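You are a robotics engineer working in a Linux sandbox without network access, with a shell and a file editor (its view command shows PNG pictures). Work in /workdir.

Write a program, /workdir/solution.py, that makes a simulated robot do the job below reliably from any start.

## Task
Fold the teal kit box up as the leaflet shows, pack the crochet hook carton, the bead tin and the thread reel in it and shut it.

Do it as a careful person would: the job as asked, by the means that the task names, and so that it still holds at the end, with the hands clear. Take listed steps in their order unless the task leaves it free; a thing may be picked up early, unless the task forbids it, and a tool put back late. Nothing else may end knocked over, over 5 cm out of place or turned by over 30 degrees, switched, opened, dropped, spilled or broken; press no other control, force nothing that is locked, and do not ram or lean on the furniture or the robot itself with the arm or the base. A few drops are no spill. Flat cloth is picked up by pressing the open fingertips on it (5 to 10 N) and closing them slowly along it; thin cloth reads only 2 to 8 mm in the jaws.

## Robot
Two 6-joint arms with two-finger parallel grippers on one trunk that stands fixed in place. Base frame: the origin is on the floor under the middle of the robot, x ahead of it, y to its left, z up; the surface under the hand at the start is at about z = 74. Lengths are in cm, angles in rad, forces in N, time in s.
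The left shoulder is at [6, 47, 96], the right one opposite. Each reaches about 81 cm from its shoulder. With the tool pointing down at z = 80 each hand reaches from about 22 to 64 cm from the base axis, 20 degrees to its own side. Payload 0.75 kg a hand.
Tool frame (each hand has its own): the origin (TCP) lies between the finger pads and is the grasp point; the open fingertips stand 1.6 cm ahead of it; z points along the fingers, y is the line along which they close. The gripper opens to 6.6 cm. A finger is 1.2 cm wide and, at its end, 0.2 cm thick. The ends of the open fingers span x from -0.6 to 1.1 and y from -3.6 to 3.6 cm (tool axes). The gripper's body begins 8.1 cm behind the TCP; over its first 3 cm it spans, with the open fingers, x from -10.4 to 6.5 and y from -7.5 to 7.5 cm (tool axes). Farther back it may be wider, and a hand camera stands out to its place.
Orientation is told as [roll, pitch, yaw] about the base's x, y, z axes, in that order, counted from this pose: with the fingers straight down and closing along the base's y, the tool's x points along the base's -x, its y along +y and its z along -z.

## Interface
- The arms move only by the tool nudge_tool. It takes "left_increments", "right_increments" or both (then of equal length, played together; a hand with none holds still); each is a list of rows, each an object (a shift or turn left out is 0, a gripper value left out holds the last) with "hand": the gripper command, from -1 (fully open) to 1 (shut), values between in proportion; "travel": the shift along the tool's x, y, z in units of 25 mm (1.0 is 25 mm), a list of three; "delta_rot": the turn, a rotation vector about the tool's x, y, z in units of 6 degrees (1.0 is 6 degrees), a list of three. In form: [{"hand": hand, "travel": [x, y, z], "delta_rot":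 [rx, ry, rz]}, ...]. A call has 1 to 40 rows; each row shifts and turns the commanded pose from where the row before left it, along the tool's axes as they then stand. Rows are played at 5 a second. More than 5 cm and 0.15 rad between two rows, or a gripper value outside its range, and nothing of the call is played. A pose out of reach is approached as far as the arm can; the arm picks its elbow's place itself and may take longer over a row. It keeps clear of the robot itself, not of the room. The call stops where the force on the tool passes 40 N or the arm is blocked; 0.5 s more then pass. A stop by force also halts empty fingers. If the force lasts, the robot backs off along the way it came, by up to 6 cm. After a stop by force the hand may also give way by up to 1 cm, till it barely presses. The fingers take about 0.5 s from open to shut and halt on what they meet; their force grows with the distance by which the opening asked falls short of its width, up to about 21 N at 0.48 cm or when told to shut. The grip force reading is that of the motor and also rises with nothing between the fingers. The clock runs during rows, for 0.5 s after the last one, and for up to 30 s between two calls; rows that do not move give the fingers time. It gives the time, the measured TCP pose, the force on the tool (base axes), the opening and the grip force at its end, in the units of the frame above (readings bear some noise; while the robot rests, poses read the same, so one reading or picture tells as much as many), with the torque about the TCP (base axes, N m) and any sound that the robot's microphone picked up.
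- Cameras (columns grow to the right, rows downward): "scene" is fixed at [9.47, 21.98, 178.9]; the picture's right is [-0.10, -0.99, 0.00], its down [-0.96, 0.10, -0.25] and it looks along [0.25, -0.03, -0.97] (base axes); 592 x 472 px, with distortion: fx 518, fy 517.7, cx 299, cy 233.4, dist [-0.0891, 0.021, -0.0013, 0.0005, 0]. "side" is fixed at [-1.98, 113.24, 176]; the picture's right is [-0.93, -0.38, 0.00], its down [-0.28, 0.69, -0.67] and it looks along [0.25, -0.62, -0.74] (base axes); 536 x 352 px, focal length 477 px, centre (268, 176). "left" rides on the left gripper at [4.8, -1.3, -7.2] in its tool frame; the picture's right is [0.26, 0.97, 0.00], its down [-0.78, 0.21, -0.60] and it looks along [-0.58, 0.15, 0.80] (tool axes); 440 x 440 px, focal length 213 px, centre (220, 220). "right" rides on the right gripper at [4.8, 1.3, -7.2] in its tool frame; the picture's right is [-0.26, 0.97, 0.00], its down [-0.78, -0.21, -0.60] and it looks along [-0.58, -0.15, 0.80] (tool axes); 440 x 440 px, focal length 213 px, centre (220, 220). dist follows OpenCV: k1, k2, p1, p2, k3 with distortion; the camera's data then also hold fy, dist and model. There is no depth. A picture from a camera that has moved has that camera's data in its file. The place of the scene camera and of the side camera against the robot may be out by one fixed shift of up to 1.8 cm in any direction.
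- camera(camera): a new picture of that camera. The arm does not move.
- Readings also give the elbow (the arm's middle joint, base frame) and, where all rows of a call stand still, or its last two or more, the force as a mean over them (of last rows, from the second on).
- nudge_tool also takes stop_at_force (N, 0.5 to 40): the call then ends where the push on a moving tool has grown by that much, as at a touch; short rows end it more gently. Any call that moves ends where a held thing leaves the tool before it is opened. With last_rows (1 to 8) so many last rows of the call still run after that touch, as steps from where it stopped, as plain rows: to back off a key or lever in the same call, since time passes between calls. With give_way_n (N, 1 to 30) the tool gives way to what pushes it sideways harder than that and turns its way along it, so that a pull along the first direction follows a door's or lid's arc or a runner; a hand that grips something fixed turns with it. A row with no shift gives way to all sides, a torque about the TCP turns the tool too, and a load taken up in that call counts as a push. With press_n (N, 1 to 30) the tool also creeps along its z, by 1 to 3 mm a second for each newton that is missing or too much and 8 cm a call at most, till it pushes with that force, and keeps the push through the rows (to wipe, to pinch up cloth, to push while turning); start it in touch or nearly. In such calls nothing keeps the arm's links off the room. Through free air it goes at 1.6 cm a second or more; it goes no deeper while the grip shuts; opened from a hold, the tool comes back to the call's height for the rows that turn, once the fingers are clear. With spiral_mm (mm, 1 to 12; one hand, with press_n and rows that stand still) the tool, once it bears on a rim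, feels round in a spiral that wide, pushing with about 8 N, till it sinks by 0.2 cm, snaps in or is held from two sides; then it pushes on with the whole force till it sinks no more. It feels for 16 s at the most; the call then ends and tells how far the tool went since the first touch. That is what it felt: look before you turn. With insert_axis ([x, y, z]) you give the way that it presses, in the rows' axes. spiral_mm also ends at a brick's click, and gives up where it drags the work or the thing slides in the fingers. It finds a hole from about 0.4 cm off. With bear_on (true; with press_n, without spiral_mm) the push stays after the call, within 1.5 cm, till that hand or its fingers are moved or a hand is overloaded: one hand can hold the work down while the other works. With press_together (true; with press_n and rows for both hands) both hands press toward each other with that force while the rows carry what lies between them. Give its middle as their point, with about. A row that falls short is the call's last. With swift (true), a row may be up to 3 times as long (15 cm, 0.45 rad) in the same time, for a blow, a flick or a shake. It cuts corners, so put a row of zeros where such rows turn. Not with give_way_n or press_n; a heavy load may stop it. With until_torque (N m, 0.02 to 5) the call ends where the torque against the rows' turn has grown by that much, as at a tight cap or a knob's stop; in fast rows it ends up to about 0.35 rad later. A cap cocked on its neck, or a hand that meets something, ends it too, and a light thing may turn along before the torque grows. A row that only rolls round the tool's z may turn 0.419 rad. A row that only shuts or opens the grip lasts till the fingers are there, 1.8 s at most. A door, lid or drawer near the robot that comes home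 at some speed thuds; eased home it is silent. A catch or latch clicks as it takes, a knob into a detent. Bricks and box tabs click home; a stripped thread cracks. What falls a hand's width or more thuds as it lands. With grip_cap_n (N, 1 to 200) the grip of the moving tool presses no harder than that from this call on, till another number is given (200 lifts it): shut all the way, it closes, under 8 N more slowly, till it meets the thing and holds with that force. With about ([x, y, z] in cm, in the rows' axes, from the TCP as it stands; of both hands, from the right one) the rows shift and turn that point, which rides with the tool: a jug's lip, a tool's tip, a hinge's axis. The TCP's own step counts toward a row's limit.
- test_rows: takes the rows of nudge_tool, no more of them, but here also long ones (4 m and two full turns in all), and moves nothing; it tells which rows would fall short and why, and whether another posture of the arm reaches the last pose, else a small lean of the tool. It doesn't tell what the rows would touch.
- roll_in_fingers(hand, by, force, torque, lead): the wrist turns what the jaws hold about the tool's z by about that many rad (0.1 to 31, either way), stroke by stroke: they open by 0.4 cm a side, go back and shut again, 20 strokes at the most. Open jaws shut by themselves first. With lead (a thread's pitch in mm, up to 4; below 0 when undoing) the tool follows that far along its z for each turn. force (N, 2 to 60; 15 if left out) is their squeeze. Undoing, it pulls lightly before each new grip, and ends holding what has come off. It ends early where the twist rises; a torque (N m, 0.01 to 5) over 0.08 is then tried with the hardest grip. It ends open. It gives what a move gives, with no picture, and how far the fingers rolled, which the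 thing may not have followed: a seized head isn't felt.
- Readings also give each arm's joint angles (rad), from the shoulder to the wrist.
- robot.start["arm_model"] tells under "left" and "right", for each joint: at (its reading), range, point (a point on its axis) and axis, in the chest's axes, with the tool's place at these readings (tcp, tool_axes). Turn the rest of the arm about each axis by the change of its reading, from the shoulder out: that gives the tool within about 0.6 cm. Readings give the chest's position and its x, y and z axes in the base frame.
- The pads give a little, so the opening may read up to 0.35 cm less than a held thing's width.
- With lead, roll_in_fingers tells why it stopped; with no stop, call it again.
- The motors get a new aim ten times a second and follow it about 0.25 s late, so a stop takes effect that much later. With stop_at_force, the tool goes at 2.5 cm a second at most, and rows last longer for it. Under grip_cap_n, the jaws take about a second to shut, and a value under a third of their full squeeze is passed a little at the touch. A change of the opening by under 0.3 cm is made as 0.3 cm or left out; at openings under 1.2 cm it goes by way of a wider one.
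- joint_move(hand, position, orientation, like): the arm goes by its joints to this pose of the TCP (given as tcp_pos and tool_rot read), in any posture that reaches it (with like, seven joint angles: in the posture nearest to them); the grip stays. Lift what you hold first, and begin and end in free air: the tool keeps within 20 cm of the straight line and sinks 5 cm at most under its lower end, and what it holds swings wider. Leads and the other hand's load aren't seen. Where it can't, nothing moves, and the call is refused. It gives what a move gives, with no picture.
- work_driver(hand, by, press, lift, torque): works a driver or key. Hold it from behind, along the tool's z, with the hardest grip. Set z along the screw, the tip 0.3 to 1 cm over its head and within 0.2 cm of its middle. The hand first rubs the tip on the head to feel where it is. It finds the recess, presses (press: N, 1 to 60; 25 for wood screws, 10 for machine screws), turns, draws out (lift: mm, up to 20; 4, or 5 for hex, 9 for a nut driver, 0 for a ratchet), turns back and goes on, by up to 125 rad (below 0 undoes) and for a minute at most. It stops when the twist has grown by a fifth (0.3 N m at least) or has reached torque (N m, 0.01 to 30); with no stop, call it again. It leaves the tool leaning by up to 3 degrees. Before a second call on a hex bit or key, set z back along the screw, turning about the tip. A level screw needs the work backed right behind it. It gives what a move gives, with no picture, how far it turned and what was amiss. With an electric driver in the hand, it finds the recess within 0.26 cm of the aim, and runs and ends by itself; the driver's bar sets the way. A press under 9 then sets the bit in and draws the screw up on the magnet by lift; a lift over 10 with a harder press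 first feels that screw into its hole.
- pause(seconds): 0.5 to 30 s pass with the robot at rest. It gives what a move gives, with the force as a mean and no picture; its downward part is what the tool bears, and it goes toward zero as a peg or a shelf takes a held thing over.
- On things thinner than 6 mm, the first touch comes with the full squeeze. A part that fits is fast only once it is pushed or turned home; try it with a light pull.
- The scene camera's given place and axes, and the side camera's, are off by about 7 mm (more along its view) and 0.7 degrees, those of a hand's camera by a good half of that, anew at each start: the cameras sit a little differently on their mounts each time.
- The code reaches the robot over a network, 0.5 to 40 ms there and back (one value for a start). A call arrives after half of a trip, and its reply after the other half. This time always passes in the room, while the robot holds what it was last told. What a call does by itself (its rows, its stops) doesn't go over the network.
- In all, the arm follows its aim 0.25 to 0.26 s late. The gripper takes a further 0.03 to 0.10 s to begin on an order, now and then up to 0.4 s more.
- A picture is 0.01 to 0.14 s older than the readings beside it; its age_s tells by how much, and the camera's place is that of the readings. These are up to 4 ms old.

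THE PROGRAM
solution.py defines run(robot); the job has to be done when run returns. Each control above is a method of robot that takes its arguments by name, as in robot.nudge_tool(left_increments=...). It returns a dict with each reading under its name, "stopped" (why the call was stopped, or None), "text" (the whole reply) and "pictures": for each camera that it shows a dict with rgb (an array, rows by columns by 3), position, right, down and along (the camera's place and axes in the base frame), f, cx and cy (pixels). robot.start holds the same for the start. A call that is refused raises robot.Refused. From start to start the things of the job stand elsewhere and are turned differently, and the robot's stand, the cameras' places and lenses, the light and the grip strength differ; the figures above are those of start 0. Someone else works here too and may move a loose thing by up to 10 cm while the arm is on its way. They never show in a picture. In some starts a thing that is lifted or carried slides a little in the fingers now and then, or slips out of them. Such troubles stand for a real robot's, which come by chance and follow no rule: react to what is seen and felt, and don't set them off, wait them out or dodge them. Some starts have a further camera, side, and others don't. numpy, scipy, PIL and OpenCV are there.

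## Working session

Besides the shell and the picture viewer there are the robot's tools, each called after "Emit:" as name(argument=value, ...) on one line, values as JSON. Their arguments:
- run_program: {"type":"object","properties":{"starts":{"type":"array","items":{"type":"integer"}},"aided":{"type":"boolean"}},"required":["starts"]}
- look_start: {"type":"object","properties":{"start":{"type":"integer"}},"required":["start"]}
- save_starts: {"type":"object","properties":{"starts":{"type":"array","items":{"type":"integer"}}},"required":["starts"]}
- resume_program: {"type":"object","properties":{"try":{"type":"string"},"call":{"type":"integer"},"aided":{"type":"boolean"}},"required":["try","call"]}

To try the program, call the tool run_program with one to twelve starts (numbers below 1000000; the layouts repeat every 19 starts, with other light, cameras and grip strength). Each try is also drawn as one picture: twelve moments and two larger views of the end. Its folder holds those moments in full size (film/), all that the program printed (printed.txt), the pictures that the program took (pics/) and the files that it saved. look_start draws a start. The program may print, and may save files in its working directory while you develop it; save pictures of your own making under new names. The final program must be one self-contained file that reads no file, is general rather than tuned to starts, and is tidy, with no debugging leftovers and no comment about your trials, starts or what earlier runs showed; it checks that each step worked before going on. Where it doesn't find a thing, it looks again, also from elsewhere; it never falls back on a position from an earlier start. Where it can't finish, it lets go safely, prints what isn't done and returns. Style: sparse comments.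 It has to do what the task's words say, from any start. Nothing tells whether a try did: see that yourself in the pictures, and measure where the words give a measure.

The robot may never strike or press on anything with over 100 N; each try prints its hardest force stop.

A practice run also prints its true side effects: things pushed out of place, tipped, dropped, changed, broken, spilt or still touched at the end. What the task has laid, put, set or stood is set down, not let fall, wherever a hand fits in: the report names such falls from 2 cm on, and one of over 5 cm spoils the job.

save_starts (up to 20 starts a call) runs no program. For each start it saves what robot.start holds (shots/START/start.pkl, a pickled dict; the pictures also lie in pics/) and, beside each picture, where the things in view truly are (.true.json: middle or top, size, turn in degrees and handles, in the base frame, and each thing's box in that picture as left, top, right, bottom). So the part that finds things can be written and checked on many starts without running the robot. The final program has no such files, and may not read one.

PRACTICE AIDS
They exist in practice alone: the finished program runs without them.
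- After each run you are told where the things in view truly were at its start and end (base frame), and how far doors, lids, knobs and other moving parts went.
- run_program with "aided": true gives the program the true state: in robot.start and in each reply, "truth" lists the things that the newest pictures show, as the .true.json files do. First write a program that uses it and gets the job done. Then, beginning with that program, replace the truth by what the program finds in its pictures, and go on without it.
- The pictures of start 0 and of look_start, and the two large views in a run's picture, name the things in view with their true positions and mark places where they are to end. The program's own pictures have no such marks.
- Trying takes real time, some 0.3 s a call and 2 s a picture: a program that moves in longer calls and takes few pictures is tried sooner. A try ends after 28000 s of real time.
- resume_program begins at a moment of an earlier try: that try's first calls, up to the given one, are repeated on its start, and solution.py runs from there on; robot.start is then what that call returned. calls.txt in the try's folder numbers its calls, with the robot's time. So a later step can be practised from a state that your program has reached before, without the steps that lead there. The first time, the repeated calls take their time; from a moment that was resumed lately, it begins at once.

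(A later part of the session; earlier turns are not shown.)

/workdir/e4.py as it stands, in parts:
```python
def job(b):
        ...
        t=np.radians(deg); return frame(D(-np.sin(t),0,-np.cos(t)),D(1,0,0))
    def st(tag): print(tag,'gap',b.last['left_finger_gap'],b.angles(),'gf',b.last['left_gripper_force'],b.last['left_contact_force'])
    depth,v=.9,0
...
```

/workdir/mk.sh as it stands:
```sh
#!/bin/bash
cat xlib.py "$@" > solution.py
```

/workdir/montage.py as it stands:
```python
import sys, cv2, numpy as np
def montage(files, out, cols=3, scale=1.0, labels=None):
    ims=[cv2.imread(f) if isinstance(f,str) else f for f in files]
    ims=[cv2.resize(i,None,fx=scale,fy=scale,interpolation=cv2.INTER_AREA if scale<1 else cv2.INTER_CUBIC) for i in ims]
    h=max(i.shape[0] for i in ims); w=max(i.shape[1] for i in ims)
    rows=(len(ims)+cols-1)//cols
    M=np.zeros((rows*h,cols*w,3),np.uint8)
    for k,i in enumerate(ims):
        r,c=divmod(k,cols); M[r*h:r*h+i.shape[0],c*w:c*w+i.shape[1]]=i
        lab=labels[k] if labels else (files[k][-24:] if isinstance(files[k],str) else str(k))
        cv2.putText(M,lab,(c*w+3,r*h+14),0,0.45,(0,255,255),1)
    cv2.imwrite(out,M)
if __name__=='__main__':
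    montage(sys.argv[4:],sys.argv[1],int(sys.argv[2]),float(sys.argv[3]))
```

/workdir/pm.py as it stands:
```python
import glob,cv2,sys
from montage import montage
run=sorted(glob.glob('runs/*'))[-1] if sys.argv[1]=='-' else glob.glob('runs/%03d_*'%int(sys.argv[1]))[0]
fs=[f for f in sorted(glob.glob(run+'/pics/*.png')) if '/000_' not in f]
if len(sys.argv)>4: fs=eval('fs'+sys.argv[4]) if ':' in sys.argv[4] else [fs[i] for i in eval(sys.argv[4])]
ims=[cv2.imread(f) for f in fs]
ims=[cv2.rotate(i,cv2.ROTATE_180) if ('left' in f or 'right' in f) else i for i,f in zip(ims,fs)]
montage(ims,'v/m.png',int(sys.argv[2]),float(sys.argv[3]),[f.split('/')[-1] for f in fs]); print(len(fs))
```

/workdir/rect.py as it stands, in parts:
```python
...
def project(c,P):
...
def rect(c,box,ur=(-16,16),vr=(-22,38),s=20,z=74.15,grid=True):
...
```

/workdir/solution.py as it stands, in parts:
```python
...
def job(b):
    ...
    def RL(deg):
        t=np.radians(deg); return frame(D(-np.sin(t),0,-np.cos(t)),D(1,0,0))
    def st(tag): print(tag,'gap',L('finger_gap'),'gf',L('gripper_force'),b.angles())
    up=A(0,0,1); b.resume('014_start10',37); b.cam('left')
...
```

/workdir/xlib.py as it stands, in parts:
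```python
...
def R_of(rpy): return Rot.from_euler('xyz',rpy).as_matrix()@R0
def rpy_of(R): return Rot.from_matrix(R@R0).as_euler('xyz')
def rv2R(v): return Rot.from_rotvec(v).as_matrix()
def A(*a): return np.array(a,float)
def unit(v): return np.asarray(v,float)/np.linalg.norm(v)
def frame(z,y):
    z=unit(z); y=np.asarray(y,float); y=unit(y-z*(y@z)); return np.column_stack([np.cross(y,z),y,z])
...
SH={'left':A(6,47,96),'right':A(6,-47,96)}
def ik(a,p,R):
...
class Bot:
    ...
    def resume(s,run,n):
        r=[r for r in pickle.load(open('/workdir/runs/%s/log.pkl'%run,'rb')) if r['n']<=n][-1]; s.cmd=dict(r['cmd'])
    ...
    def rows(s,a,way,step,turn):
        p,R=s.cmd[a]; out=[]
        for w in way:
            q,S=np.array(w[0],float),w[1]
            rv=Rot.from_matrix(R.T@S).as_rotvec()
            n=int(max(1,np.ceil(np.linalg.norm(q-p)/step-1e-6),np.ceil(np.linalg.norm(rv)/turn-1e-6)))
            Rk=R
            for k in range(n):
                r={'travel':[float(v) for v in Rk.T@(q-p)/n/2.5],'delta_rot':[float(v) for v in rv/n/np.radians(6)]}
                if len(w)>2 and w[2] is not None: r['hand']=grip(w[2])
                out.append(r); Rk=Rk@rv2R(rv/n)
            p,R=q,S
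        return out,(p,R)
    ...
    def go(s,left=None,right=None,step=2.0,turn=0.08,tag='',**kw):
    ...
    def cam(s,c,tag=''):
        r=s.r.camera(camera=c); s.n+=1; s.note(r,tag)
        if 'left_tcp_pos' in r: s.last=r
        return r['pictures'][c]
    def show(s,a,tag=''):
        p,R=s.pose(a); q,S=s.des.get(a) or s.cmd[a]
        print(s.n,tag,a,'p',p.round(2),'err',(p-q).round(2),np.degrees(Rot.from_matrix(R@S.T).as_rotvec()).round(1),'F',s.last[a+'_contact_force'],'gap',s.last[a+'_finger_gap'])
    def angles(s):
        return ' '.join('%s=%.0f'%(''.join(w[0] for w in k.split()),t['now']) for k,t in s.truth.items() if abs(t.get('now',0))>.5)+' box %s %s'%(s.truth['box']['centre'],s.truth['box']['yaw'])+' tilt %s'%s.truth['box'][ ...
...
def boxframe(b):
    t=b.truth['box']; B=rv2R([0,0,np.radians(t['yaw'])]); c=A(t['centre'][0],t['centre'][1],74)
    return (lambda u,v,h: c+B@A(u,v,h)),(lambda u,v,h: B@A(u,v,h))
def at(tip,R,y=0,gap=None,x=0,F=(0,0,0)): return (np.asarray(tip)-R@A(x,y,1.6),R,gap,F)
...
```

Emit:
resume_program(try="014_start10", call=37, aided=true)

```text
start 10: the program crashed; ended at 129 s after 36 calls; force stops 0; side effects: kit box is still touched; kit box left side is still touched; picture: runs/017_start10/film.png
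truly, at the start (base frame, cm): teal kit box middle [47.3, 21.6, 74.1], turned 9.0 degrees; crochet hook carton middle [46.5, -18.3, 74.8], turned -16.0 degrees; teal kit box inside top [47.3, 21.7, 74.2], turned 9.0 degrees; bead tin middle [31.2, -8.3, 74.9], turned -99.0 degrees; thread reel middle [49.9, -4.6, 74.9], turned -127.0 degrees; teal kit box left side middle [36.1, 19.8, 74.1], turned to -0.0 degrees (shut 90.0, open 0.0); teal kit box left front ear middle [37.9, 8.8, 74.1], turned to -0.0 degrees (shut 90.0, open 0.0); teal kit box left back ear middle [34.4, 30.8, 74.1], turned to 0.0 degrees (shut 90.0, open 0.0); teal kit box front wall middle [49.1, 10.6, 74.1], turned to -0.0 degrees (shut 90.0, open 0.0); teal kit box wall top middle [49.5, 7.7, 74.1], turned to -0.0 degrees (shut 90.0, open 0.0); teal kit box inner wall middle [50.0, 4.8, 74.1], turned to -0.0 degrees (shut 90.0, open 0.0); teal kit box back wall middle [45.5, 32.6, 74.1], turned to -0.0 degrees (shut 90.0, open 0.0); teal kit box left lid wing middle [33.5, 42.0, 74.1], turned to 0.0 degrees (shut 90.0, open 0.0); teal kit box right side middle [58.5, 23.4, 74.1], turned to -0.0 degrees (shut 90.0, open 0.0); teal kit box right front ear middle [60.2, 12.4, 74.1], turned to -0.0 degrees (shut 90.0, open 0.0); teal kit box lid middle [43.8, 43.3, 74.1], turned to 0.0 degrees (shut 90.0, open 0.0)
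truly, at the end (base frame, cm): teal kit box middle [48.1, 18.8, 74.1], turned -1.0 degrees; crochet hook carton middle [46.5, -18.3, 74.8], turned -16.0 degrees; teal kit box inside top [48.1, 18.9, 74.2], turned -1.0 degrees; bead tin middle [31.2, -8.3, 74.9], turned -99.0 degrees; thread reel middle [49.9, -4.6, 74.9], turned -127.0 degrees; teal kit box left side middle [39.5, 19.0, 76.8], turned to 90.8 degrees (shut 90.0, open 0.0); teal kit box left front ear middle [39.3, 7.8, 76.8], turned to 0.2 degrees (shut 90.0, open 0.0); teal kit box left back ear middle [39.8, 30.1, 76.8], turned to 0.5 degrees (shut 90.0, open 0.0); teal kit box front wall middle [47.9, 7.6, 74.1], turned to 0.1 degrees (shut 90.0, open 0.0); teal kit box back wall middle [48.4, 29.9, 74.1], turned to 0.1 degrees (shut 90.0, open 0.0); teal kit box wall top middle [47.8, 4.7, 74.1], turned to -0.0 degrees (shut 90.0, open 0.0); teal kit box inner wall middle [47.7, 1.8, 74.1], turned to -0.0 degrees (shut 90.0, open 0.0); teal kit box right side middle [59.4, 18.5, 74.1], turned to 0.2 degrees (shut 90.0, open 0.0); teal kit box left lid wing middle [38.2, 41.3, 74.1], turned to 0.2 degrees (shut 90.0, open 0.0); teal kit box right front ear middle [59.1, 7.4, 74.1], turned to 0.2 degrees (shut 90.0, open 0.0); teal kit box right back ear middle [59.6, 29.6, 74.1], turned to 0.2 degrees (shut 90.0, open 0.0)
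truly, parts that move: teal kit box left side turns from 90 (shut) to 0 (open) degrees: -0 at the start, -0 to 125.9 on the way, 90.8 at the end; teal kit box left front ear turns from 90 (shut) to 0 (open) degrees: -0 at the start, -0 to 0.3 on the way, 0.2 at the end; teal kit box left back ear turns from 90 (shut) to 0 (open) degrees: 0 at the start, 0 to 0.6 on the way, 0.5 at the end; teal kit box front wall turns from 90 (shut) to 0 (open) degrees: -0 at the start, -0 to 0.2 on the way, 0.1 at the end; teal kit box wall top turns from 90 (shut) to 0 (open) degrees: -0 at the start, -0.1 to -0 on the way, -0 at the end; teal kit box inner wall turns from 90 (shut) to 0 (open) degrees: -0 at the start, -0 to -0 on the way, -0 at the end; teal kit box back wall turns from 90 (shut) to 0 (open) degrees: -0 at the start, -0 to 0.2 on the way, 0.1 at the end; teal kit box left lid wing turns from 90 (shut) to 0 (open) degrees: 0 at the start, 0 to 0.2 on the way, 0.2 at the end
close gap 5.81 gf 7.7 ls=6 lbe=1 box [45.5, 19.1, 74.1] 8.0 tilt 0
roll 45 gap 5.05 gf 8.8 ls=48 lbe=1 box [46.3, 18.9, 74.1] 7.0 tilt 0
open gap 6.57 gf 0.6 ls=18 lbe=1 box [46.1, 19.2, 74.1] 7.0 tilt 0
close gap 5.36 gf 7.1 ls=18 lbe=1 box [46.0, 19.1, 74.1] 7.0 tilt 0
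roll 45 gap 4.79 gf 6.6 ls=61 lbe=1 box [46.8, 18.9, 74.1] 6.0 tilt 0
open gap 6.61 gf 0.1 ls=26 lbe=1 box [46.6, 19.2, 74.1] 6.0 tilt 0
close gap 4.03 gf 3.7 ls=38 lbe=1 box [46.5, 19.2, 74.1] 5.0 tilt 0
roll 30 gap 0.15 gf 8.7 ls=116 box [45.7, 19.2, 74.1] 3.0 tilt 0
open gap 6.61 gf 0.1 ls=56 box [46.7, 19.2, 74.1] 4.0 tilt 0
close gap 0.15 gf 8.8 ls=89 box [46.9, 18.9, 74.1] 4.0 tilt 0
roll 15 gap 0.15 gf 8.5 ls=102 box [47.3, 18.7, 74.1] 3.0 tilt 0
open gap 6.61 gf 1.0 ls=56 box [47.2, 19.1, 74.1] 3.0 tilt 0
close gap 0.15 gf 8.5 ls=90 box [47.5, 18.9, 74.1] 2.0 tilt 0
roll 30 gap 0.15 gf 9.1 ls=114 box [47.9, 18.7, 74.1] 1.0 tilt 0
open gap 6.57 gf 0.1 ls=58 box [47.6, 19.1, 74.1] 1.0 tilt 0
close gap 0.15 gf 8.7 ls=89 box [47.9, 18.9, 74.1] 1.0 tilt 0
roll 45 gap 0.15 gf 9.1 ls=126 box [48.4, 18.7, 74.1] 0.0 tilt 0
open gap 6.61 gf 0.0 ls=64 box [47.9, 19.0, 74.1] -1.0 tilt 0
close gap 0.19 gf 8.6 ls=91 box [48.1, 18.8, 74.1] -1.0 tilt 0
Traceback (most recent call last):
  File "solution.py", line 122, in run
    try: job(b)
         ~~~^^^
  File "solution.py", line 144, in job
    b.go(left=[T(top,g)],turn=.07,grip_cap_n=8); st('roll %d'%top); g=L('finger_gap')
    ~~~~^^^^^^^^^^^^^^^^^^^^^^^^^^^^^^^^^^^^^^^
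  File "solution.py", line 100, in go
    if j is None or j[1]>1.21 or j[4]<.15 or j[4]>2.15 or abs(j[5])>3.0: raise RuntimeError('unreachable %s %s %s'%(a,q,j))
                                                                         ^^^^^^^^^^^^^^^^^^^^^^^^^^^^^^^^^^^^^^^^^^^^^^^^^^
RuntimeError: unreachable left [41.05719586 19.11944159 75.19554174] [-0.50842216  1.24725305  0.53924343 -0.40698082  1.95635932  1.08599369
 58.40505776]
```

```bash
cd /workdir
python3 - <<'E'
import json,glob,pickle,numpy as np
for s in range(19):
    T={}
    for f in glob.glob(f'shots/{s}/pics/*.true.json'):
        for t in json.load(open(f))['things']: T[t['name']]=t
    g=lambda n:'%5.1f %5.1f %4d'%(*T[n]['centre'][:2],T[n]['yaw']) if n in T else '      -         '
    print('%2d'%s,'box',g('teal kit box'),'| leaf',g('kit box leaflet'),'| cart',g('crochet hook carton'),'| tin',g('bead tin')[:11],'| reel',g('thread reel')[:11])
E
cat top.py rect.py | head -70
```

```text
 0 box  35.4  33.7   17 | leaf  64.5  41.1  -90 | cart  38.2 -11.5  -20 | tin  29.8  -0.2 | reel  52.9  10.4
 1 box  35.8  16.9   11 | leaf       -          | cart  33.2 -21.2   -4 | tin  35.0 -11.1 | reel  45.2  -8.0
 2 box  46.5   6.9   -5 | leaf       -          | cart  48.7 -27.4   29 | tin  43.2 -17.1 | reel  59.7 -13.8
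 3 box  38.4  22.2   19 | leaf       -          | cart  36.2 -20.3  -15 | tin  29.8 -10.9 | reel  38.3  -8.7
 4 box  43.5  23.8  -20 | leaf       -          | cart  39.6 -14.7    4 | tin  33.0  -0.7 | reel  46.8  -2.3
 5 box  46.8   6.6   -1 | leaf       -          | cart  41.3 -33.9  -35 | tin  33.6 -22.1 | reel  55.9 -17.4
 6 box  38.8  19.3  -35 | leaf       -          | cart  39.6 -18.6   -3 | tin  29.3  -2.3 | reel  38.6  -4.8
 7 box  45.0  18.6    3 | leaf       -          | cart  50.2 -17.2   13 | tin  37.2 -10.7 | reel  50.9  -6.4
 8 box  44.6  20.3    4 | leaf       -          | cart  44.6 -14.8   -8 | tin  28.6  -8.7 | reel  32.6  -1.0
 9 box  43.1  23.8   25 | leaf       -          | cart  39.1 -11.4   -7 | tin  39.0  -1.9 | reel  53.9  -0.1
10 box  47.3  21.6    9 | leaf       -          | cart  46.5 -18.3  -16 | tin  31.2  -8.3 | reel  49.9  -4.6
11 box  47.6  15.3   19 | leaf       -          | cart  45.4 -16.0  -11 | tin  24.9  -7.3 | reel  39.7  -7.4
12 box  40.7  21.8  -29 | leaf       -          | cart  37.8 -15.2    5 | tin  33.2  -7.0 | reel  40.3  -6.9
13 box  36.1  18.3  -15 | leaf       -          | cart  41.5 -16.4   21 | tin  32.0  -7.1 | reel  51.9  -3.5
14 box  34.4  15.1   21 | leaf       -          | cart  45.4 -18.5    8 | tin  26.7  -6.0 | reel  49.6  -8.3
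15 box  43.2  16.1   18 | leaf       -          | cart  42.6 -19.0   20 | tin  29.5   0.0 | reel  38.6  -8.1
16 box  47.1  24.0  -21 | leaf       -          | cart  38.8 -11.5  -11 | tin  30.9  -1.8 | reel  54.5  -2.9
17 box  32.4  20.2   14 | leaf       -          | cart  41.7 -21.4   16 | tin  31.1 -11.0 | reel  39.8  -3.4
18 box  39.8  16.4  -24 | leaf       -          | cart  32.7 -15.6   10 | tin  30.2  -4.6 | reel  43.8 -11.7
from rect import *
from montage import montage
def top(c,s=3.6,xr=(10,80),yr=(-50,70),z=74):
    Y,X=np.meshgrid(np.arange(yr[1],yr[0],-1/s),np.arange(xr[1],xr[0],-1/s))
    uv=project(c,np.stack([X,Y,0*X+z],-1)).astype(np.float32)-.5
    im=cv2.remap(c['rgb'][...,::-1].copy(),uv[...,0],uv[...,1],cv2.INTER_LINEAR)
    for x in range(20,80,10):
        for y in range(-40,70,10): cv2.circle(im,(int((yr[1]-y)*s),int((xr[1]-x)*s)),2 if y==0 else 1,(0,0,255),-1)
    for sy in (47,-47): cv2.circle(im,(int((yr[1]-sy)*s),int((xr[1]-6)*s)),int(59*s),(0,255,255),1)
    return im
if __name__=='__main__':
    montage([top(pickle.load(open(f'shots/{s}/start.pkl','rb'))['pictures']['scene']) for s in range(19)],'v/m.png',4)
from xlib import *
def project(c,P):
    d=np.asarray(P,float)-c['position']
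    z=d@c['along']; x=d@c['right']/z; y=d@c['down']/z
    if 'dist' in c:
        k1,k2,p1,p2,k3=c['dist']; r=x*x+y*y; g=1+r*(k1+r*(k2+r*k3))
        x,y=x*g+2*p1*x*y+p2*(r+2*x*x),y*g+p1*(r+2*y*y)+2*p2*x*y
    uv=np.stack([c['f']*x+c['cx'],c.get('fy',c['f'])*y+c['cy']],-1)
    uv[z<=0.1]=-1e4
    return uv
def rect(c,box,ur=(-16,16),vr=(-22,38),s=20,z=74.15,grid=True):
    B=rv2R([0,0,np.radians(box['yaw'])])
    V,U=np.meshgrid(np.arange(vr[1],vr[0],-1/s),np.arange(ur[1],ur[0],-1/s))
    P=np.stack([U,V,0*U],-1)@B.T+A(box['centre'][0],box['centre'][1],z)
    uv=project(c,P).astype(np.float32)-.5
    im=cv2.remap(c['rgb'][...,::-1].copy(),uv[...,0],uv[...,1],cv2.INTER_CUBIC)
    if grid:
        for v in range(int(vr[0]),int(vr[1])+1):
            for u in range(int(ur[0]),int(ur[1])+1):
                cv2.circle(im,(int((vr[1]-v)*s),int((ur[1]-u)*s)),2 if (u%5==0 and v%5==0) else 0,(0,0,255),-1)
    return im
if __name__=='__main__':
    L=pickle.load(open('runs/006_start8/log.pkl','rb'))
    box=[t for t in L[0]['truth'] if t['name']=='teal kit box'][0]
    ims=[]
    for r in L[1:]:
        for k,c in r['pictures'].items(): ims.append(rect(c,box,s=15)); print(len(ims)-1,k,r['n'],c['f'])
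    from montage import montage
    montage([ims[i] for i in (0,1,2,3,9,13)],'v/m.png',2)
```

```bash
cd /workdir && python3 - <<'E'
from rect import *
from montage import montage
L=pickle.load(open('runs/006_start8/log.pkl','rb'))
box=[t for t in L[0]['truth'] if t['name']=='teal kit box'][0]
ims=[]
for r in L[1:]:
    for k,c in r['pictures'].items(): ims.append(rect(c,box,s=12))
print(len(ims))
montage([ims[i] for i in (0,1,2,3)],'v/m.png',2,1.0)
E
```

```text
20
```

View /workdir/v/m.png

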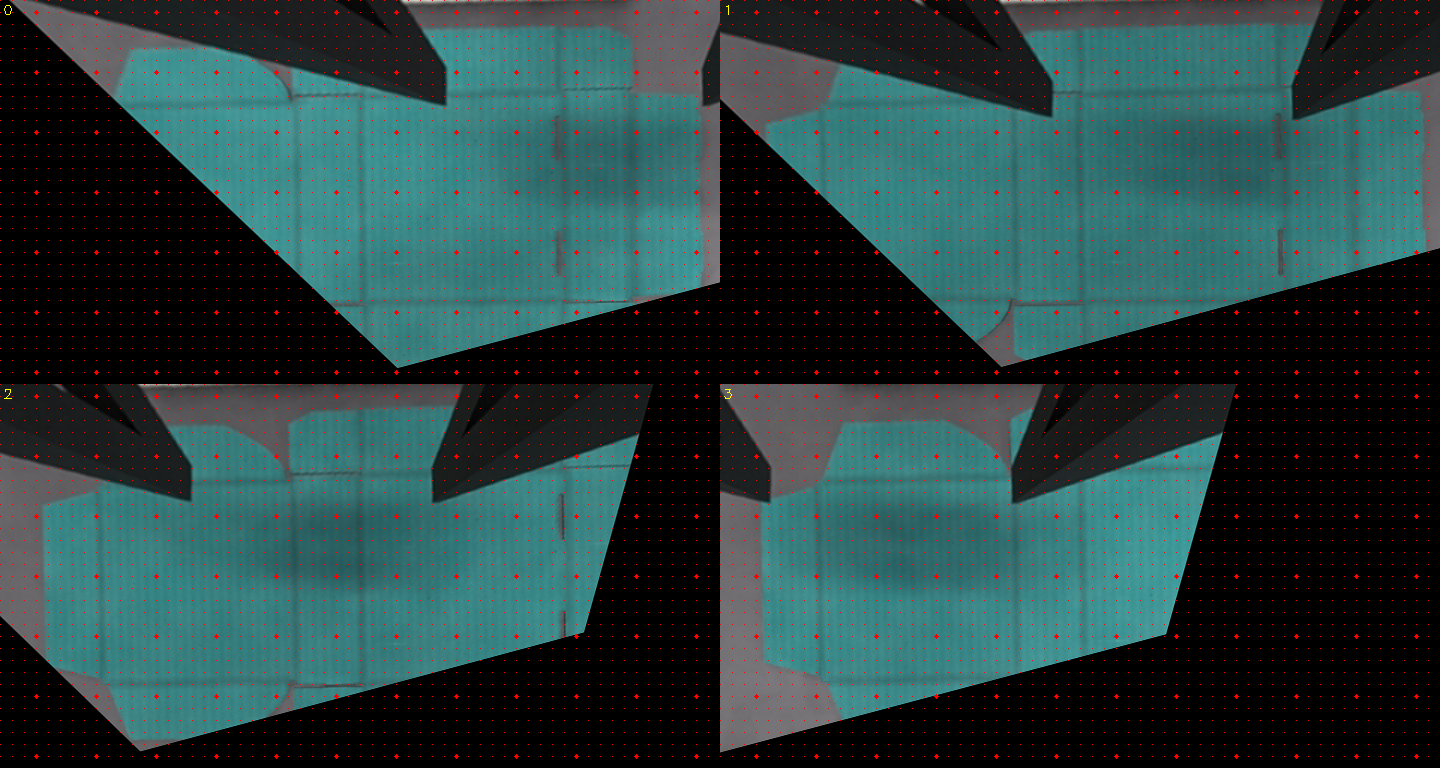

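```bash
cd /workdir && cat >> xlib.py <<'E'
UP=A(0,0,1)
def lean(a,tip,deg,spin=0,az=0):
    d=unit((np.asarray(tip)-SH[a])*A(1,1,0)); d=rv2R([0,0,np.radians(az)])@d; t=np.radians(deg)
    return frame(d*np.sin(t)-UP*np.cos(t),np.cross(UP,d))@rv2R([0,0,np.radians(spin)])
E
cat > e8.py <<'E'
def job(b):
    def ang(): return b.truth['left side']['now']
    def L(k): return b.last['left_'+k]
    def st(tag): print(tag,'gap',L('finger_gap'),'gf',L('gripper_force'),b.angles())
    def RL(deg):
        t=np.radians(deg); return frame(D(-np.sin(t),0,-np.cos(t)),D(-1,0,0))
    P,D=boxframe(b)
    Rr=frame(-UP,A(0,1,0)); pr=A(36,-6,88)
    b.go(right=[(pr,Rr,6.6)],left=[(A(36,24,98),frame(A(0,-1,-.6),A(1,0,0)),6.6)]); b.cam('left')
    b.go(right=[(pr,frame(-UP,A(-1,0,0)),6.6)]); b.cam('left')
    b.go(right=[(pr,frame(-UP,A(-1,1,0)),0)],left=[at(P(-11,4,8),RL(0))]); b.cam('left')
    h=P(2,-3,.2); Rh=lean('right',h,40)
    b.go(right=[at(h+5*UP,Rh),at(h+1*UP,Rh),at(h,Rh),at(h,Rh,F=-14*UP)],step=1.5); b.show('right','hold')
    for k in range(4):
        P,D=boxframe(b); v=3
        c=P(-14.8,v,0); R=RL(-8)
        b.go(left=[at(c+3*UP,R,3.3,6.6),at(c+UP,R,3.3),at(c,R,3.3),at(c,R,3.3,F=-5*UP)],step=1,grip_cap_n=200); b.show('left','down')
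        w=at(c,R,3.3,0,F=-5*UP)
        b.go(left=[w]*8,grip_cap_n=10); st('push'); b.show('left')
        b.go(left=[w]*2,grip_cap_n=4); st('light'); g=L('finger_gap')
        b.go(left=[(w[0]+1.2*UP,R)],step=.4,grip_cap_n=4); st('lift'); b.show('left')
        if ang()>3: break
        b.go(left=[(w[0]+3*UP,R,6.6)],grip_cap_n=200)
    else: return
    b.go(left=[(w[0]+2.5*UP+D(.5,0,0),R)],step=.4,grip_cap_n=4); st('lift')
    b.go(left=[(w[0]+3.5*UP+D(1.2,0,0),R)],step=.4,grip_cap_n=4); st('lift'); b.cam('left')
    g=L('finger_gap')
    def arc(t,g,c=None,r=4.2,F=(0,0,0)): return at(P(-8.6-r*np.cos(np.radians(t)),v,.2+r*np.sin(np.radians(t))),R,g/2,c,F=F)
    b.go(left=[arc(60,max(g,3),max(g,3)),arc(70,4,4),arc(80,5,5),arc(90,6,6),arc(100,6.6,6.6)],grip_cap_n=200); st('100')
    b.go(left=[arc(t,6.6) for t in range(110,151,10)]); st('150'); b.cam('left')
    b.go(left=[arc(t,6.6) for t in range(160,181,10)]+[arc(180,6.6,F=-12*UP)]); st('180'); b.cam('left')
    def rel():
        b.go(left=[arc(t,6.6) for t in range(170,89,-10)]+[arc(70,6.6,r=6.5)]); st('rel')
    rel()
    b.go(left=[arc(t,6.6) for t in range(70,181,10)]+[arc(180,6.6,F=-12*UP)]); b.r.pause(seconds=10); rel()
    b.go(left=[arc(t,6.6) for t in range(70,181,10)]+[arc(180,6.6,r=1.5),arc(180,6.6,r=1.5,F=-15*UP),arc(180,6.6,r=4)]); rel()
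    b.r.pause(seconds=30); b.cam('left'); st('30s')
E
./mk.sh e8.py
```

```text
(no output)
```

Emit:
run_program(starts=[1], aided=true)

```text
start 1: the program crashed; ended at 10 s after 4 calls; force stops 0; side effects: none; picture: runs/018_start1/film.png
truly, at the start (base frame, cm): teal kit box middle [35.8, 16.9, 74.1], turned 11.0 degrees; crochet hook carton middle [33.2, -21.2, 74.8], turned -4.0 degrees; teal kit box inside top [35.8, 17.0, 74.2], turned 11.0 degrees; bead tin middle [35.0, -11.1, 74.9], turned -81.0 degrees; thread reel middle [45.2, -8.0, 74.9], turned -93.0 degrees; teal kit box left side middle [24.7, 14.8, 74.1], turned to -0.0 degrees (shut 90.0, open 0.0); teal kit box front wall middle [37.9, 5.9, 74.1], turned to -0.0 degrees (shut 90.0, open 0.0); teal kit box inner wall middle [39.0, 0.2, 74.1], turned to -0.0 degrees (shut 90.0, open 0.0); teal kit box left front ear middle [26.8, 3.8, 74.1], turned to -0.0 degrees (shut 90.0, open 0.0); teal kit box wall top middle [38.4, 3.0, 74.1], turned to -0.0 degrees (shut 90.0, open 0.0); teal kit box back wall middle [33.7, 27.9, 74.1], turned to -0.0 degrees (shut 90.0, open 0.0); teal kit box left back ear middle [22.7, 25.7, 74.1], turned to 0.0 degrees (shut 90.0, open 0.0); teal kit box right side middle [46.9, 19.0, 74.1], turned to -0.0 degrees (shut 90.0, open 0.0); teal kit box right front ear middle [49.0, 8.0, 74.1], turned to -0.0 degrees (shut 90.0, open 0.0); teal kit box right back ear middle [44.8, 29.9, 74.1], turned to 0.0 degrees (shut 90.0, open 0.0); teal kit box lid middle [31.7, 38.5, 74.1], turned to 0.0 degrees (shut 90.0, open 0.0)
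truly, at the end (base frame, cm): teal kit box middle [35.8, 16.9, 74.1], turned 11.0 degrees; crochet hook carton middle [33.2, -21.2, 74.8], turned -4.0 degrees; teal kit box inside top [35.8, 17.0, 74.2], turned 11.0 degrees; bead tin middle [35.0, -11.1, 74.9], turned -81.0 degrees; thread reel middle [45.2, -8.0, 74.9], turned -93.0 degrees; teal kit box inner wall middle [39.0, 0.2, 74.1], turned to -0.0 degrees (shut 90.0, open 0.0); teal kit box wall top middle [38.4, 3.0, 74.1], turned to -0.0 degrees (shut 90.0, open 0.0); teal kit box front wall middle [37.9, 5.9, 74.1], turned to -0.0 degrees (shut 90.0, open 0.0); teal kit box left front ear middle [26.8, 3.8, 74.1], turned to -0.0 degrees (shut 90.0, open 0.0); teal kit box right front ear middle [49.0, 8.0, 74.1], turned to -0.0 degrees (shut 90.0, open 0.0); teal kit box back wall middle [33.7, 27.9, 74.1], turned to -0.0 degrees (shut 90.0, open 0.0); teal kit box right back ear middle [44.8, 29.9, 74.1], turned to 0.0 degrees (shut 90.0, open 0.0); teal kit box right side middle [46.9, 19.0, 74.1], turned to -0.0 degrees (shut 90.0, open 0.0); teal kit box left side middle [24.7, 14.8, 74.1], turned to -0.0 degrees (shut 90.0, open 0.0); teal kit box left back ear middle [22.7, 25.7, 74.1], turned to 0.0 degrees (shut 90.0, open 0.0); teal kit box lid middle [31.7, 38.5, 74.1], turned to 0.0 degrees (shut 90.0, open 0.0)
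truly, parts that move: teal kit box left side turns from 90 (shut) to 0 (open) degrees: -0 at the start, -0 to -0 on the way, -0 at the end; teal kit box front wall turns from 90 (shut) to 0 (open) degrees: -0 at the start, -0 to -0 on the way, -0 at the end; teal kit box inner wall turns from 90 (shut) to 0 (open) degrees: -0 at the start, -0 to -0 on the way, -0 at the end; teal kit box left front ear turns from 90 (shut) to 0 (open) degrees: -0 at the start, -0 to -0 on the way, -0 at the end; teal kit box wall top turns from 90 (shut) to 0 (open) degrees: -0 at the start, -0 to -0 on the way, -0 at the end; teal kit box back wall turns from 90 (shut) to 0 (open) degrees: -0 at the start, -0 to -0 on the way, -0 at the end; teal kit box left back ear turns from 90 (shut) to 0 (open) degrees: 0 at the start, 0 to 0 on the way, 0 at the end; teal kit box right side turns from 90 (shut) to 0 (open) degrees: -0 at the start, -0 to -0 on the way, -0 at the end
Traceback (most recent call last):
  File "solution.py", line 122, in run
    try: job(b)
         ~~~^^^
  File "solution.py", line 144, in job
    b.go(right=[(pr,frame(-UP,A(-1,1,0)),0)],left=[at(P(-11,4,8),RL(0))]); b.cam('left')
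    ~~~~^^^^^^^^^^^^^^^^^^^^^^^^^^^^^^^^^^^^^^^^^^^^^^^^^^^^^^^^^^^^^^^^^
  File "solution.py", line 100, in go
    if j is None or j[1]>1.21 or j[4]<.15 or j[4]>2.15 or abs(j[5])>3.0: raise RuntimeError('unreachable %s %s %s'%(a,q,j))
                                                                         ^^^^^^^^^^^^^^^^^^^^^^^^^^^^^^^^^^^^^^^^^^^^^^^^^^
RuntimeError: unreachable left [24.238865   18.72760978 83.6       ] [-0.46997426  0.23474555  1.75995633 -0.6720158   1.28150877  3.0104944
 38.61127036]
```

```bash
cd /workdir && python3 pm.py - 2 1.6
```

```text
2
```

View /workdir/v/m.png

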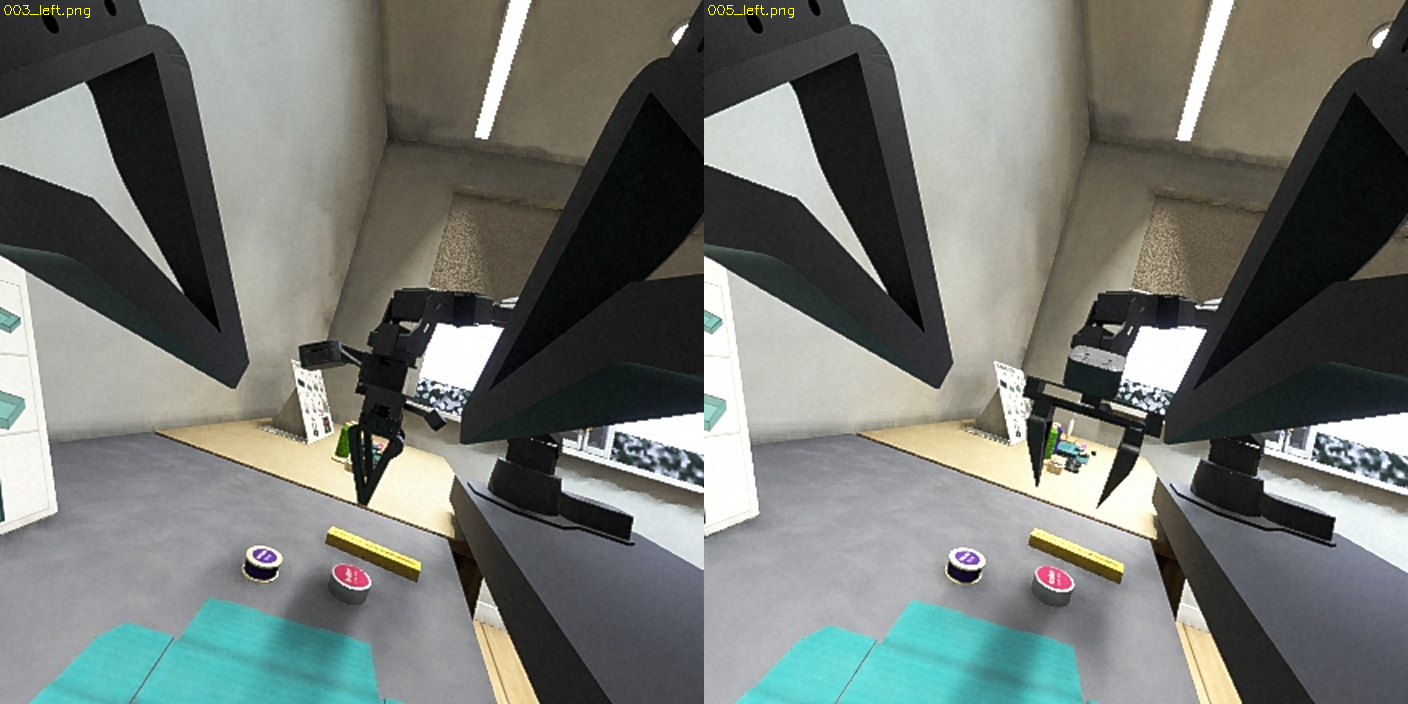

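```bash
cd /workdir && python3 - <<'E'
from rect import *
L=pickle.load(open('runs/018_start1/log.pkl','rb'))
ims=[];last=None
for r in L[1:]:
    if 'right_tcp_pos' in r: last=r
    for k,c in r['pictures'].items():
        p=np.array(last['right_tcp_pos']);R=R_of(last['right_tool_rot']); s=22
        Z,X=np.meshgrid(np.arange(-26,4,1/s),np.arange(-14,14,1/s),indexing='ij')
        ax=R[:,len(ims)]
        uv=project(c,p+X[...,None]*ax+Z[...,None]*R[:,2]).astype(np.float32)-.5
        im=cv2.remap(c['rgb'][...,::-1].copy(),uv[...,0],uv[...,1],cv2.INTER_CUBIC)
        im=(255*(im/255.)**.5).astype(np.uint8)
        for z in range(-26,4):
            for x in range(-14,14): cv2.circle(im,((x+14)*s,(z+26)*s),2 if (x%5==0 and z%5==0) else 0,(0,0,255),-1)
        ims.append(im)
cv2.imwrite('v/m.png',np.hstack(ims))
E
```

```text
(no output)
```

View /workdir/v/m.png

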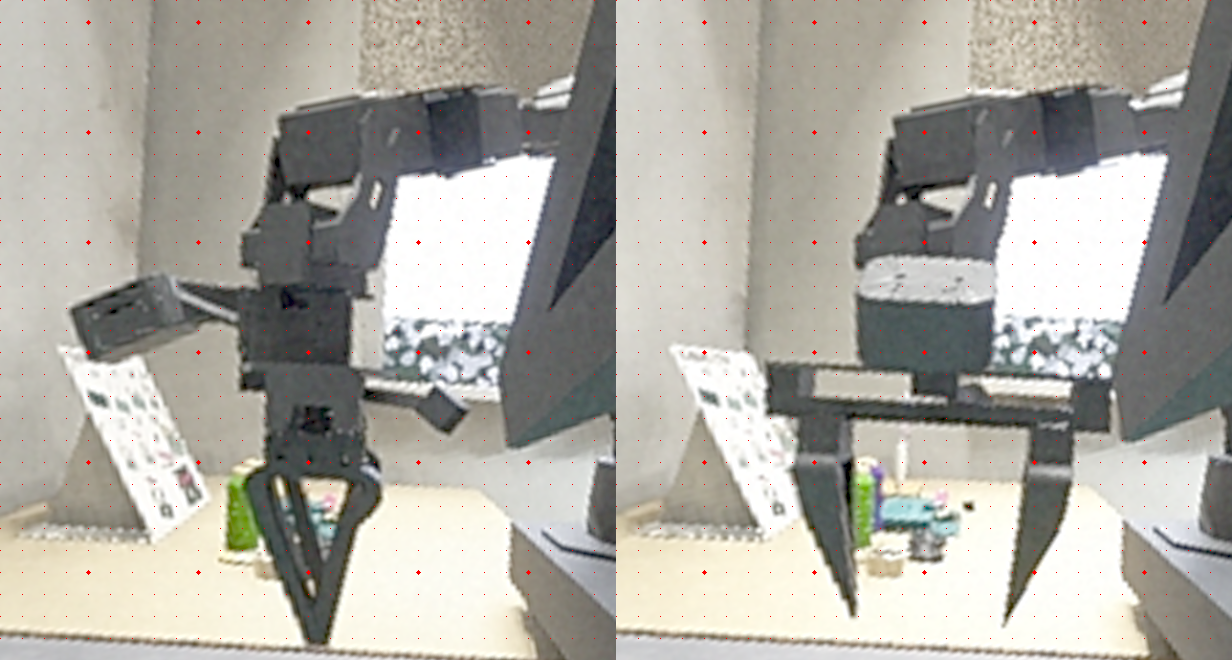

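```bash
cd /workdir
cat > dry.py <<'E'
import sys,pickle,json,glob,runpy,numpy as np
from scipy.spatial import cKDTree
from xlib import *
def boxpts(x0,x1,y0,y1,z0,z1,h=.8):
    g=[np.linspace(a,b,max(2,int(abs(b-a)/h)+2)) for a,b in ((x0,x1),(y0,y1),(z0,z1))]
    P=np.stack(np.meshgrid(*g),-1).reshape(-1,3)
    on=sum(np.isclose(P[:,i],g[i][0])|np.isclose(P[:,i],g[i][-1]) for i in range(3)); return P[on>0]
BODY={a:np.vstack([boxpts(-2.8,2.3,-7.7,7.7,-9.3,-7),boxpts(-3,2,-3,3,-13,-9.3),boxpts(-10.5,-5,-2.3,2.3,-13.3,-9.6),boxpts(-5,-3,-2,2,-13,-11.5),boxpts(4.4,6.6,s*1.3-1,s*1.3+1,-8.3,-6.4),boxpts(2,4.4,s*1.3-.4,s*1.3+.4,-8.5,-7.7),boxpts(-3,3,-3,3,-22,-13,1.5)]) for a,s in (('left',-1),('right',1))}
FING=np.vstack([boxpts(.25-w,.25+w,i,o,z,z,.6) for z in np.linspace(1.6,-7,14) for w,i,o in [(np.interp(-z,[-1.6,3.8,5,7],[.55,2.7,2.1,2.1]),np.interp(-z,[-1.6,5],[0,.6]),np.interp(-z,[-1.6,4.5],[.2,2.8]))]])
def fingers(gap): f=FING+A(0,gap/2,0); return np.vstack([f,f*A(1,-1,1)])
def hull(a,p,R,gap): return np.vstack([BODY[a],fingers(gap)])@R.T+p
class Mock:
    class Refused(Exception): pass
    def __init__(s,start):
        s.start=start; s.p={a:(np.array(start[a+'_tcp_pos']),R_of(start[a+'_tool_rot'])) for a in SH}; s.g={a:6.6 for a in SH}; s.n=0; s.t=0
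    def reply(s):
        r=dict(stopped=None,text='',truth=s.start['truth'],pictures={k:v for k,v in s.start['pictures'].items()},time_s=s.t)
        for a in SH: r.update({a+'_tcp_pos':list(s.p[a][0]),a+'_tool_rot':list(rpy_of(s.p[a][1])),a+'_finger_gap':s.g[a],a+'_gripper_force':0,a+'_contact_force':[0,0,0],a+'_moment':[0,0,0]})
        return r
    def nudge_tool(s,left_increments=None,right_increments=None,**kw):
        s.n+=1; rows={'left':left_increments,'right':right_increments}; n=max(len(v or []) for v in rows.values()); dm=99; zm=99; qs={a:[] for a in SH}
        for k in range(n):
            for a,v in rows.items():
                if not v: continue
                r=v[k]; p,R=s.p[a]; s.p[a]=(p+R@A(*r.get('travel',[0,0,0]))*2.5,R@rv2R(A(*r.get('delta_rot',[0,0,0]))*np.radians(6)))
                if 'hand' in r: s.g[a]=(1-r['hand'])*3.3 if 'grip_cap_n' not in kw or kw['grip_cap_n']>30 or r['hand']<1 else s.g[a]
                j=ik(a,*s.p[a]); qs[a].append(j if j is not None else np.full(7,np.nan))
            H={a:hull(a,*s.p[a],s.g[a]) for a in SH}
            dm=min(dm,cKDTree(H['left']).query(H['right'],distance_upper_bound=12)[0].min())
            zm=min(zm,min((BODY[a]@s.p[a][1].T+s.p[a][0])[:,2].min() for a in SH)-74)
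        s.t+=n*.2+.5
        txt=' '.join('%s d%.0f q6 %.1f..%.1f q7 %.1f..%.1f'%(a[0],Q[:,6].max(),Q[:,4].min(),Q[:,4].max(),Q[:,5].min(),Q[:,5].max()) for a in SH if qs[a] for Q in [np.array(qs[a])])
        if VERB or dm<2 or zm<1.5: print('   [%d] clear %.1f low %.1f'%(s.n,dm,zm),txt)
        return s.reply()
    def camera(s,camera): s.n+=1; return s.reply()
    def pause(s,seconds): s.n+=1; return s.reply()
VERB='-v' in sys.argv
if __name__=='__main__':
    k=int(sys.argv[1]); st=pickle.load(open(f'shots/{k}/start.pkl','rb')); T={}
    for f in glob.glob(f'shots/{k}/pics/*.true.json'):
        for t in json.load(open(f))['things']: T[t['name']]=t
    st['truth']=list(T.values())
    g=runpy.run_path('solution.py'); g['run'].__globals__['DRY']=True; g['Bot'].save=lambda s:None
    m=Mock(st); g['run'](m); print('time',m.t,'calls',m.n)
E
sed -i 's/^UP=A(0,0,1)/UP=A(0,0,1); DRY=False/' xlib.py
python3 - <<'E'
s=open('e8.py').read()
s=s.replace("D(-1,0,0))\n    P,D","D(1,0,0))\n    P,D")
i=s.index("    Rr=frame");j=s.index("    h=P(2")
s=s[:i]+"    b.go(left=[at(P(-11,4,8),RL(0))]); b.cam('left')\n"+s[j:]
s=s.replace("R,3.3","R,-3.3").replace("R,g/2","R,-g/2").replace("h=P(2,-3,.2); Rh=lean('right',h,40)","h=P(6,-4,.2); Rh=lean('right',h,48,0,25)").replace("v=3","v=3").replace("if ang()>3:","if ang()>3 or DRY:").replace("at(h+5*UP,Rh)","at(h+12*UP,Rh,0,0)")
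open('e8.py','w').write(s)
E
./mk.sh e8.py; python3 dry.py 1 -v | grep '\['
```

```text
   [1] clear 11.1 low 15.4 l d48 q6 0.8..1.4 q7 -0.8..0.4
   >> 1 None ['']
   [3] clear 5.0 low -3.1 r d58 q6 0.5..1.4 q7 -1.2..0.8
   >> 3 None ['']
3 hold right p [41.24 10.63 70.54] err [-1.09 -2.3  -4.74] [-6.4 -0.1  3.2] F [0, 0, 0] gap 0.0
   [4] clear 8.9 low -3.1 l d34 q6 0.5..0.8 q7 0.0..0.3
   >> 4 None ['']
4 down left p [22.99 18.45 75.08] err [-0.7   0.85 -0.97] [1.5 1.1 0.5] F [0, 0, 0] gap 6.6
   [5] clear 8.9 low -3.1 l d33 q6 0.5..0.5 q7 0.0..0.0
   >> 5 None ['']
push gap 6.6 gf 0  box [35.8, 16.9, 74.1] 11.0 tilt 0
5  left p [22.99 18.45 75.08] err [-0.7   0.85 -0.97] [1.5 1.1 0.5] F [0, 0, 0] gap 6.6
   [6] clear 8.9 low -3.1 l d33 q6 0.5..0.5 q7 0.0..0.0
   >> 6 None ['']
light gap 6.6 gf 0  box [35.8, 16.9, 74.1] 11.0 tilt 0
   [7] clear 8.9 low -3.1 l d34 q6 0.6..0.6 q7 0.1..0.1
   >> 7 None ['']
lift gap 6.6 gf 0  box [35.8, 16.9, 74.1] 11.0 tilt 0
7  left p [23.9  17.01 78.13] err [ 0.21 -0.6   0.89] [-1.1 -0.8 -0.6] F [0, 0, 0] gap 6.6
   [8] clear 8.8 low -3.1 l d34 q6 0.6..0.6 q7 0.1..0.1
   >> 8 None ['']
lift gap 6.6 gf 0  box [35.8, 16.9, 74.1] 11.0 tilt 0
   [9] clear 8.7 low -3.1 l d34 q6 0.6..0.7 q7 0.1..0.1
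   >> 9 None ['']
lift gap 6.6 gf 0  box [35.8, 16.9, 74.1] 11.0 tilt 0
   [11] clear 5.8 low -3.1 l d36 q6 0.7..0.7 q7 0.2..0.3
   >> 11 None ['']
100 gap 6.6 gf 0  box [35.8, 16.9, 74.1] 11.0 tilt 0
   [12] clear 2.4 low -3.1 l d38 q6 0.6..0.7 q7 0.3..0.4
   >> 12 None ['']
150 gap 6.6 gf 0  box [35.8, 16.9, 74.1] 11.0 tilt 0
   [14] clear 1.7 low -3.1 l d38 q6 0.6..0.6 q7 0.4..0.4
   >> 14 None ['']
180 gap 6.6 gf 0  box [35.8, 16.9, 74.1] 11.0 tilt 0
   [16] clear 1.9 low -3.1 l d38 q6 0.6..0.7 q7 0.2..0.4
   >> 16 None ['']
rel gap 6.6 gf 0  box [35.8, 16.9, 74.1] 11.0 tilt 0
   [17] clear 1.7 low -3.1 l d38 q6 0.6..0.7 q7 0.2..0.4
   >> 17 None ['']
   [19] clear 1.9 low -3.1 l d38 q6 0.6..0.7 q7 0.2..0.4
   >> 18 None ['']
rel gap 6.6 gf 0  box [35.8, 16.9, 74.1] 11.0 tilt 0
   [20] clear 1.7 low -3.1 l d38 q6 0.6..0.7 q7 0.2..0.4
   >> 19 None ['']
   [21] clear 1.9 low -3.1 l d38 q6 0.6..0.7 q7 0.2..0.4
   >> 20 None ['']
rel gap 6.6 gf 0  box [35.8, 16.9, 74.1] 11.0 tilt 0
30s gap 6.6 gf 0  box [35.8, 16.9, 74.1] 11.0 tilt 0
```

```bash
cd /workdir && sed -i "s/g\['run'\].__globals__\['DRY'\]=True;/g['run'].__globals__.update(DRY=True,band=lambda q:(np.zeros(6),np.zeros(6)),sag=lambda *a:np.zeros(6));/; s/text=''/text='time_s'/" dry.py && python3 dry.py 1 | grep '\['
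```

```text
   [3] clear 4.4 low 0.6 r d57 q6 0.5..1.4 q7 -1.2..0.9
3 hold right p [42.33 12.94 75.27] err [-0.  0. -0.] [ 0. -0. -0.] F [0, 0, 0] gap 0.0
   [4] clear 7.0 low 0.6 l d34 q6 0.5..0.8 q7 0.0..0.3
4 down left p [23.69 17.6  76.04] err [ 0. -0.  0.] [-0. -0.  0.] F [0, 0, 0] gap 6.6
   [5] clear 7.0 low 0.6 l d33 q6 0.5..0.5 q7 0.0..0.0
push gap 6.6 gf 0  box [35.8, 16.9, 74.1] 11.0 tilt 0
5  left p [23.69 17.6  76.04] err [ 0. -0.  0.] [-0. -0.  0.] F [0, 0, 0] gap 6.6
   [6] clear 7.0 low 0.6 l d33 q6 0.5..0.5 q7 0.0..0.0
light gap 6.6 gf 0  box [35.8, 16.9, 74.1] 11.0 tilt 0
   [7] clear 7.2 low 0.6 l d33 q6 0.6..0.6 q7 0.1..0.1
lift gap 6.6 gf 0  box [35.8, 16.9, 74.1] 11.0 tilt 0
7  left p [23.69 17.6  77.24] err [0. 0. 0.] [-0. -0.  0.] F [0, 0, 0] gap 6.6
   [8] clear 7.6 low 0.6 l d34 q6 0.6..0.6 q7 0.1..0.1
lift gap 6.6 gf 0  box [35.8, 16.9, 74.1] 11.0 tilt 0
   [9] clear 7.5 low 0.6 l d34 q6 0.6..0.6 q7 0.1..0.1
lift gap 6.6 gf 0  box [35.8, 16.9, 74.1] 11.0 tilt 0
   [11] clear 5.1 low 0.6 l d36 q6 0.7..0.7 q7 0.2..0.3
100 gap 6.6 gf 0  box [35.8, 16.9, 74.1] 11.0 tilt 0
   [12] clear 3.4 low 0.6 l d37 q6 0.6..0.7 q7 0.3..0.4
150 gap 6.6 gf 0  box [35.8, 16.9, 74.1] 11.0 tilt 0
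   [14] clear 2.1 low 0.6 l d38 q6 0.6..0.6 q7 0.4..0.4
180 gap 6.6 gf 0  box [35.8, 16.9, 74.1] 11.0 tilt 0
   [16] clear 2.3 low 0.6 l d38 q6 0.6..0.7 q7 0.2..0.4
rel gap 6.6 gf 0  box [35.8, 16.9, 74.1] 11.0 tilt 0
   [17] clear 2.1 low 0.6 l d38 q6 0.6..0.7 q7 0.2..0.4
   [19] clear 2.3 low 0.6 l d38 q6 0.6..0.7 q7 0.2..0.4
rel gap 6.6 gf 0  box [35.8, 16.9, 74.1] 11.0 tilt 0
   [20] clear 2.1 low 0.6 l d38 q6 0.6..0.7 q7 0.2..0.4
   [21] clear 2.8 low 0.6 l d38 q6 0.6..0.7 q7 0.2..0.4
rel gap 6.6 gf 0  box [35.8, 16.9, 74.1] 11.0 tilt 0
30s gap 6.6 gf 0  box [35.8, 16.9, 74.1] 11.0 tilt 0
```

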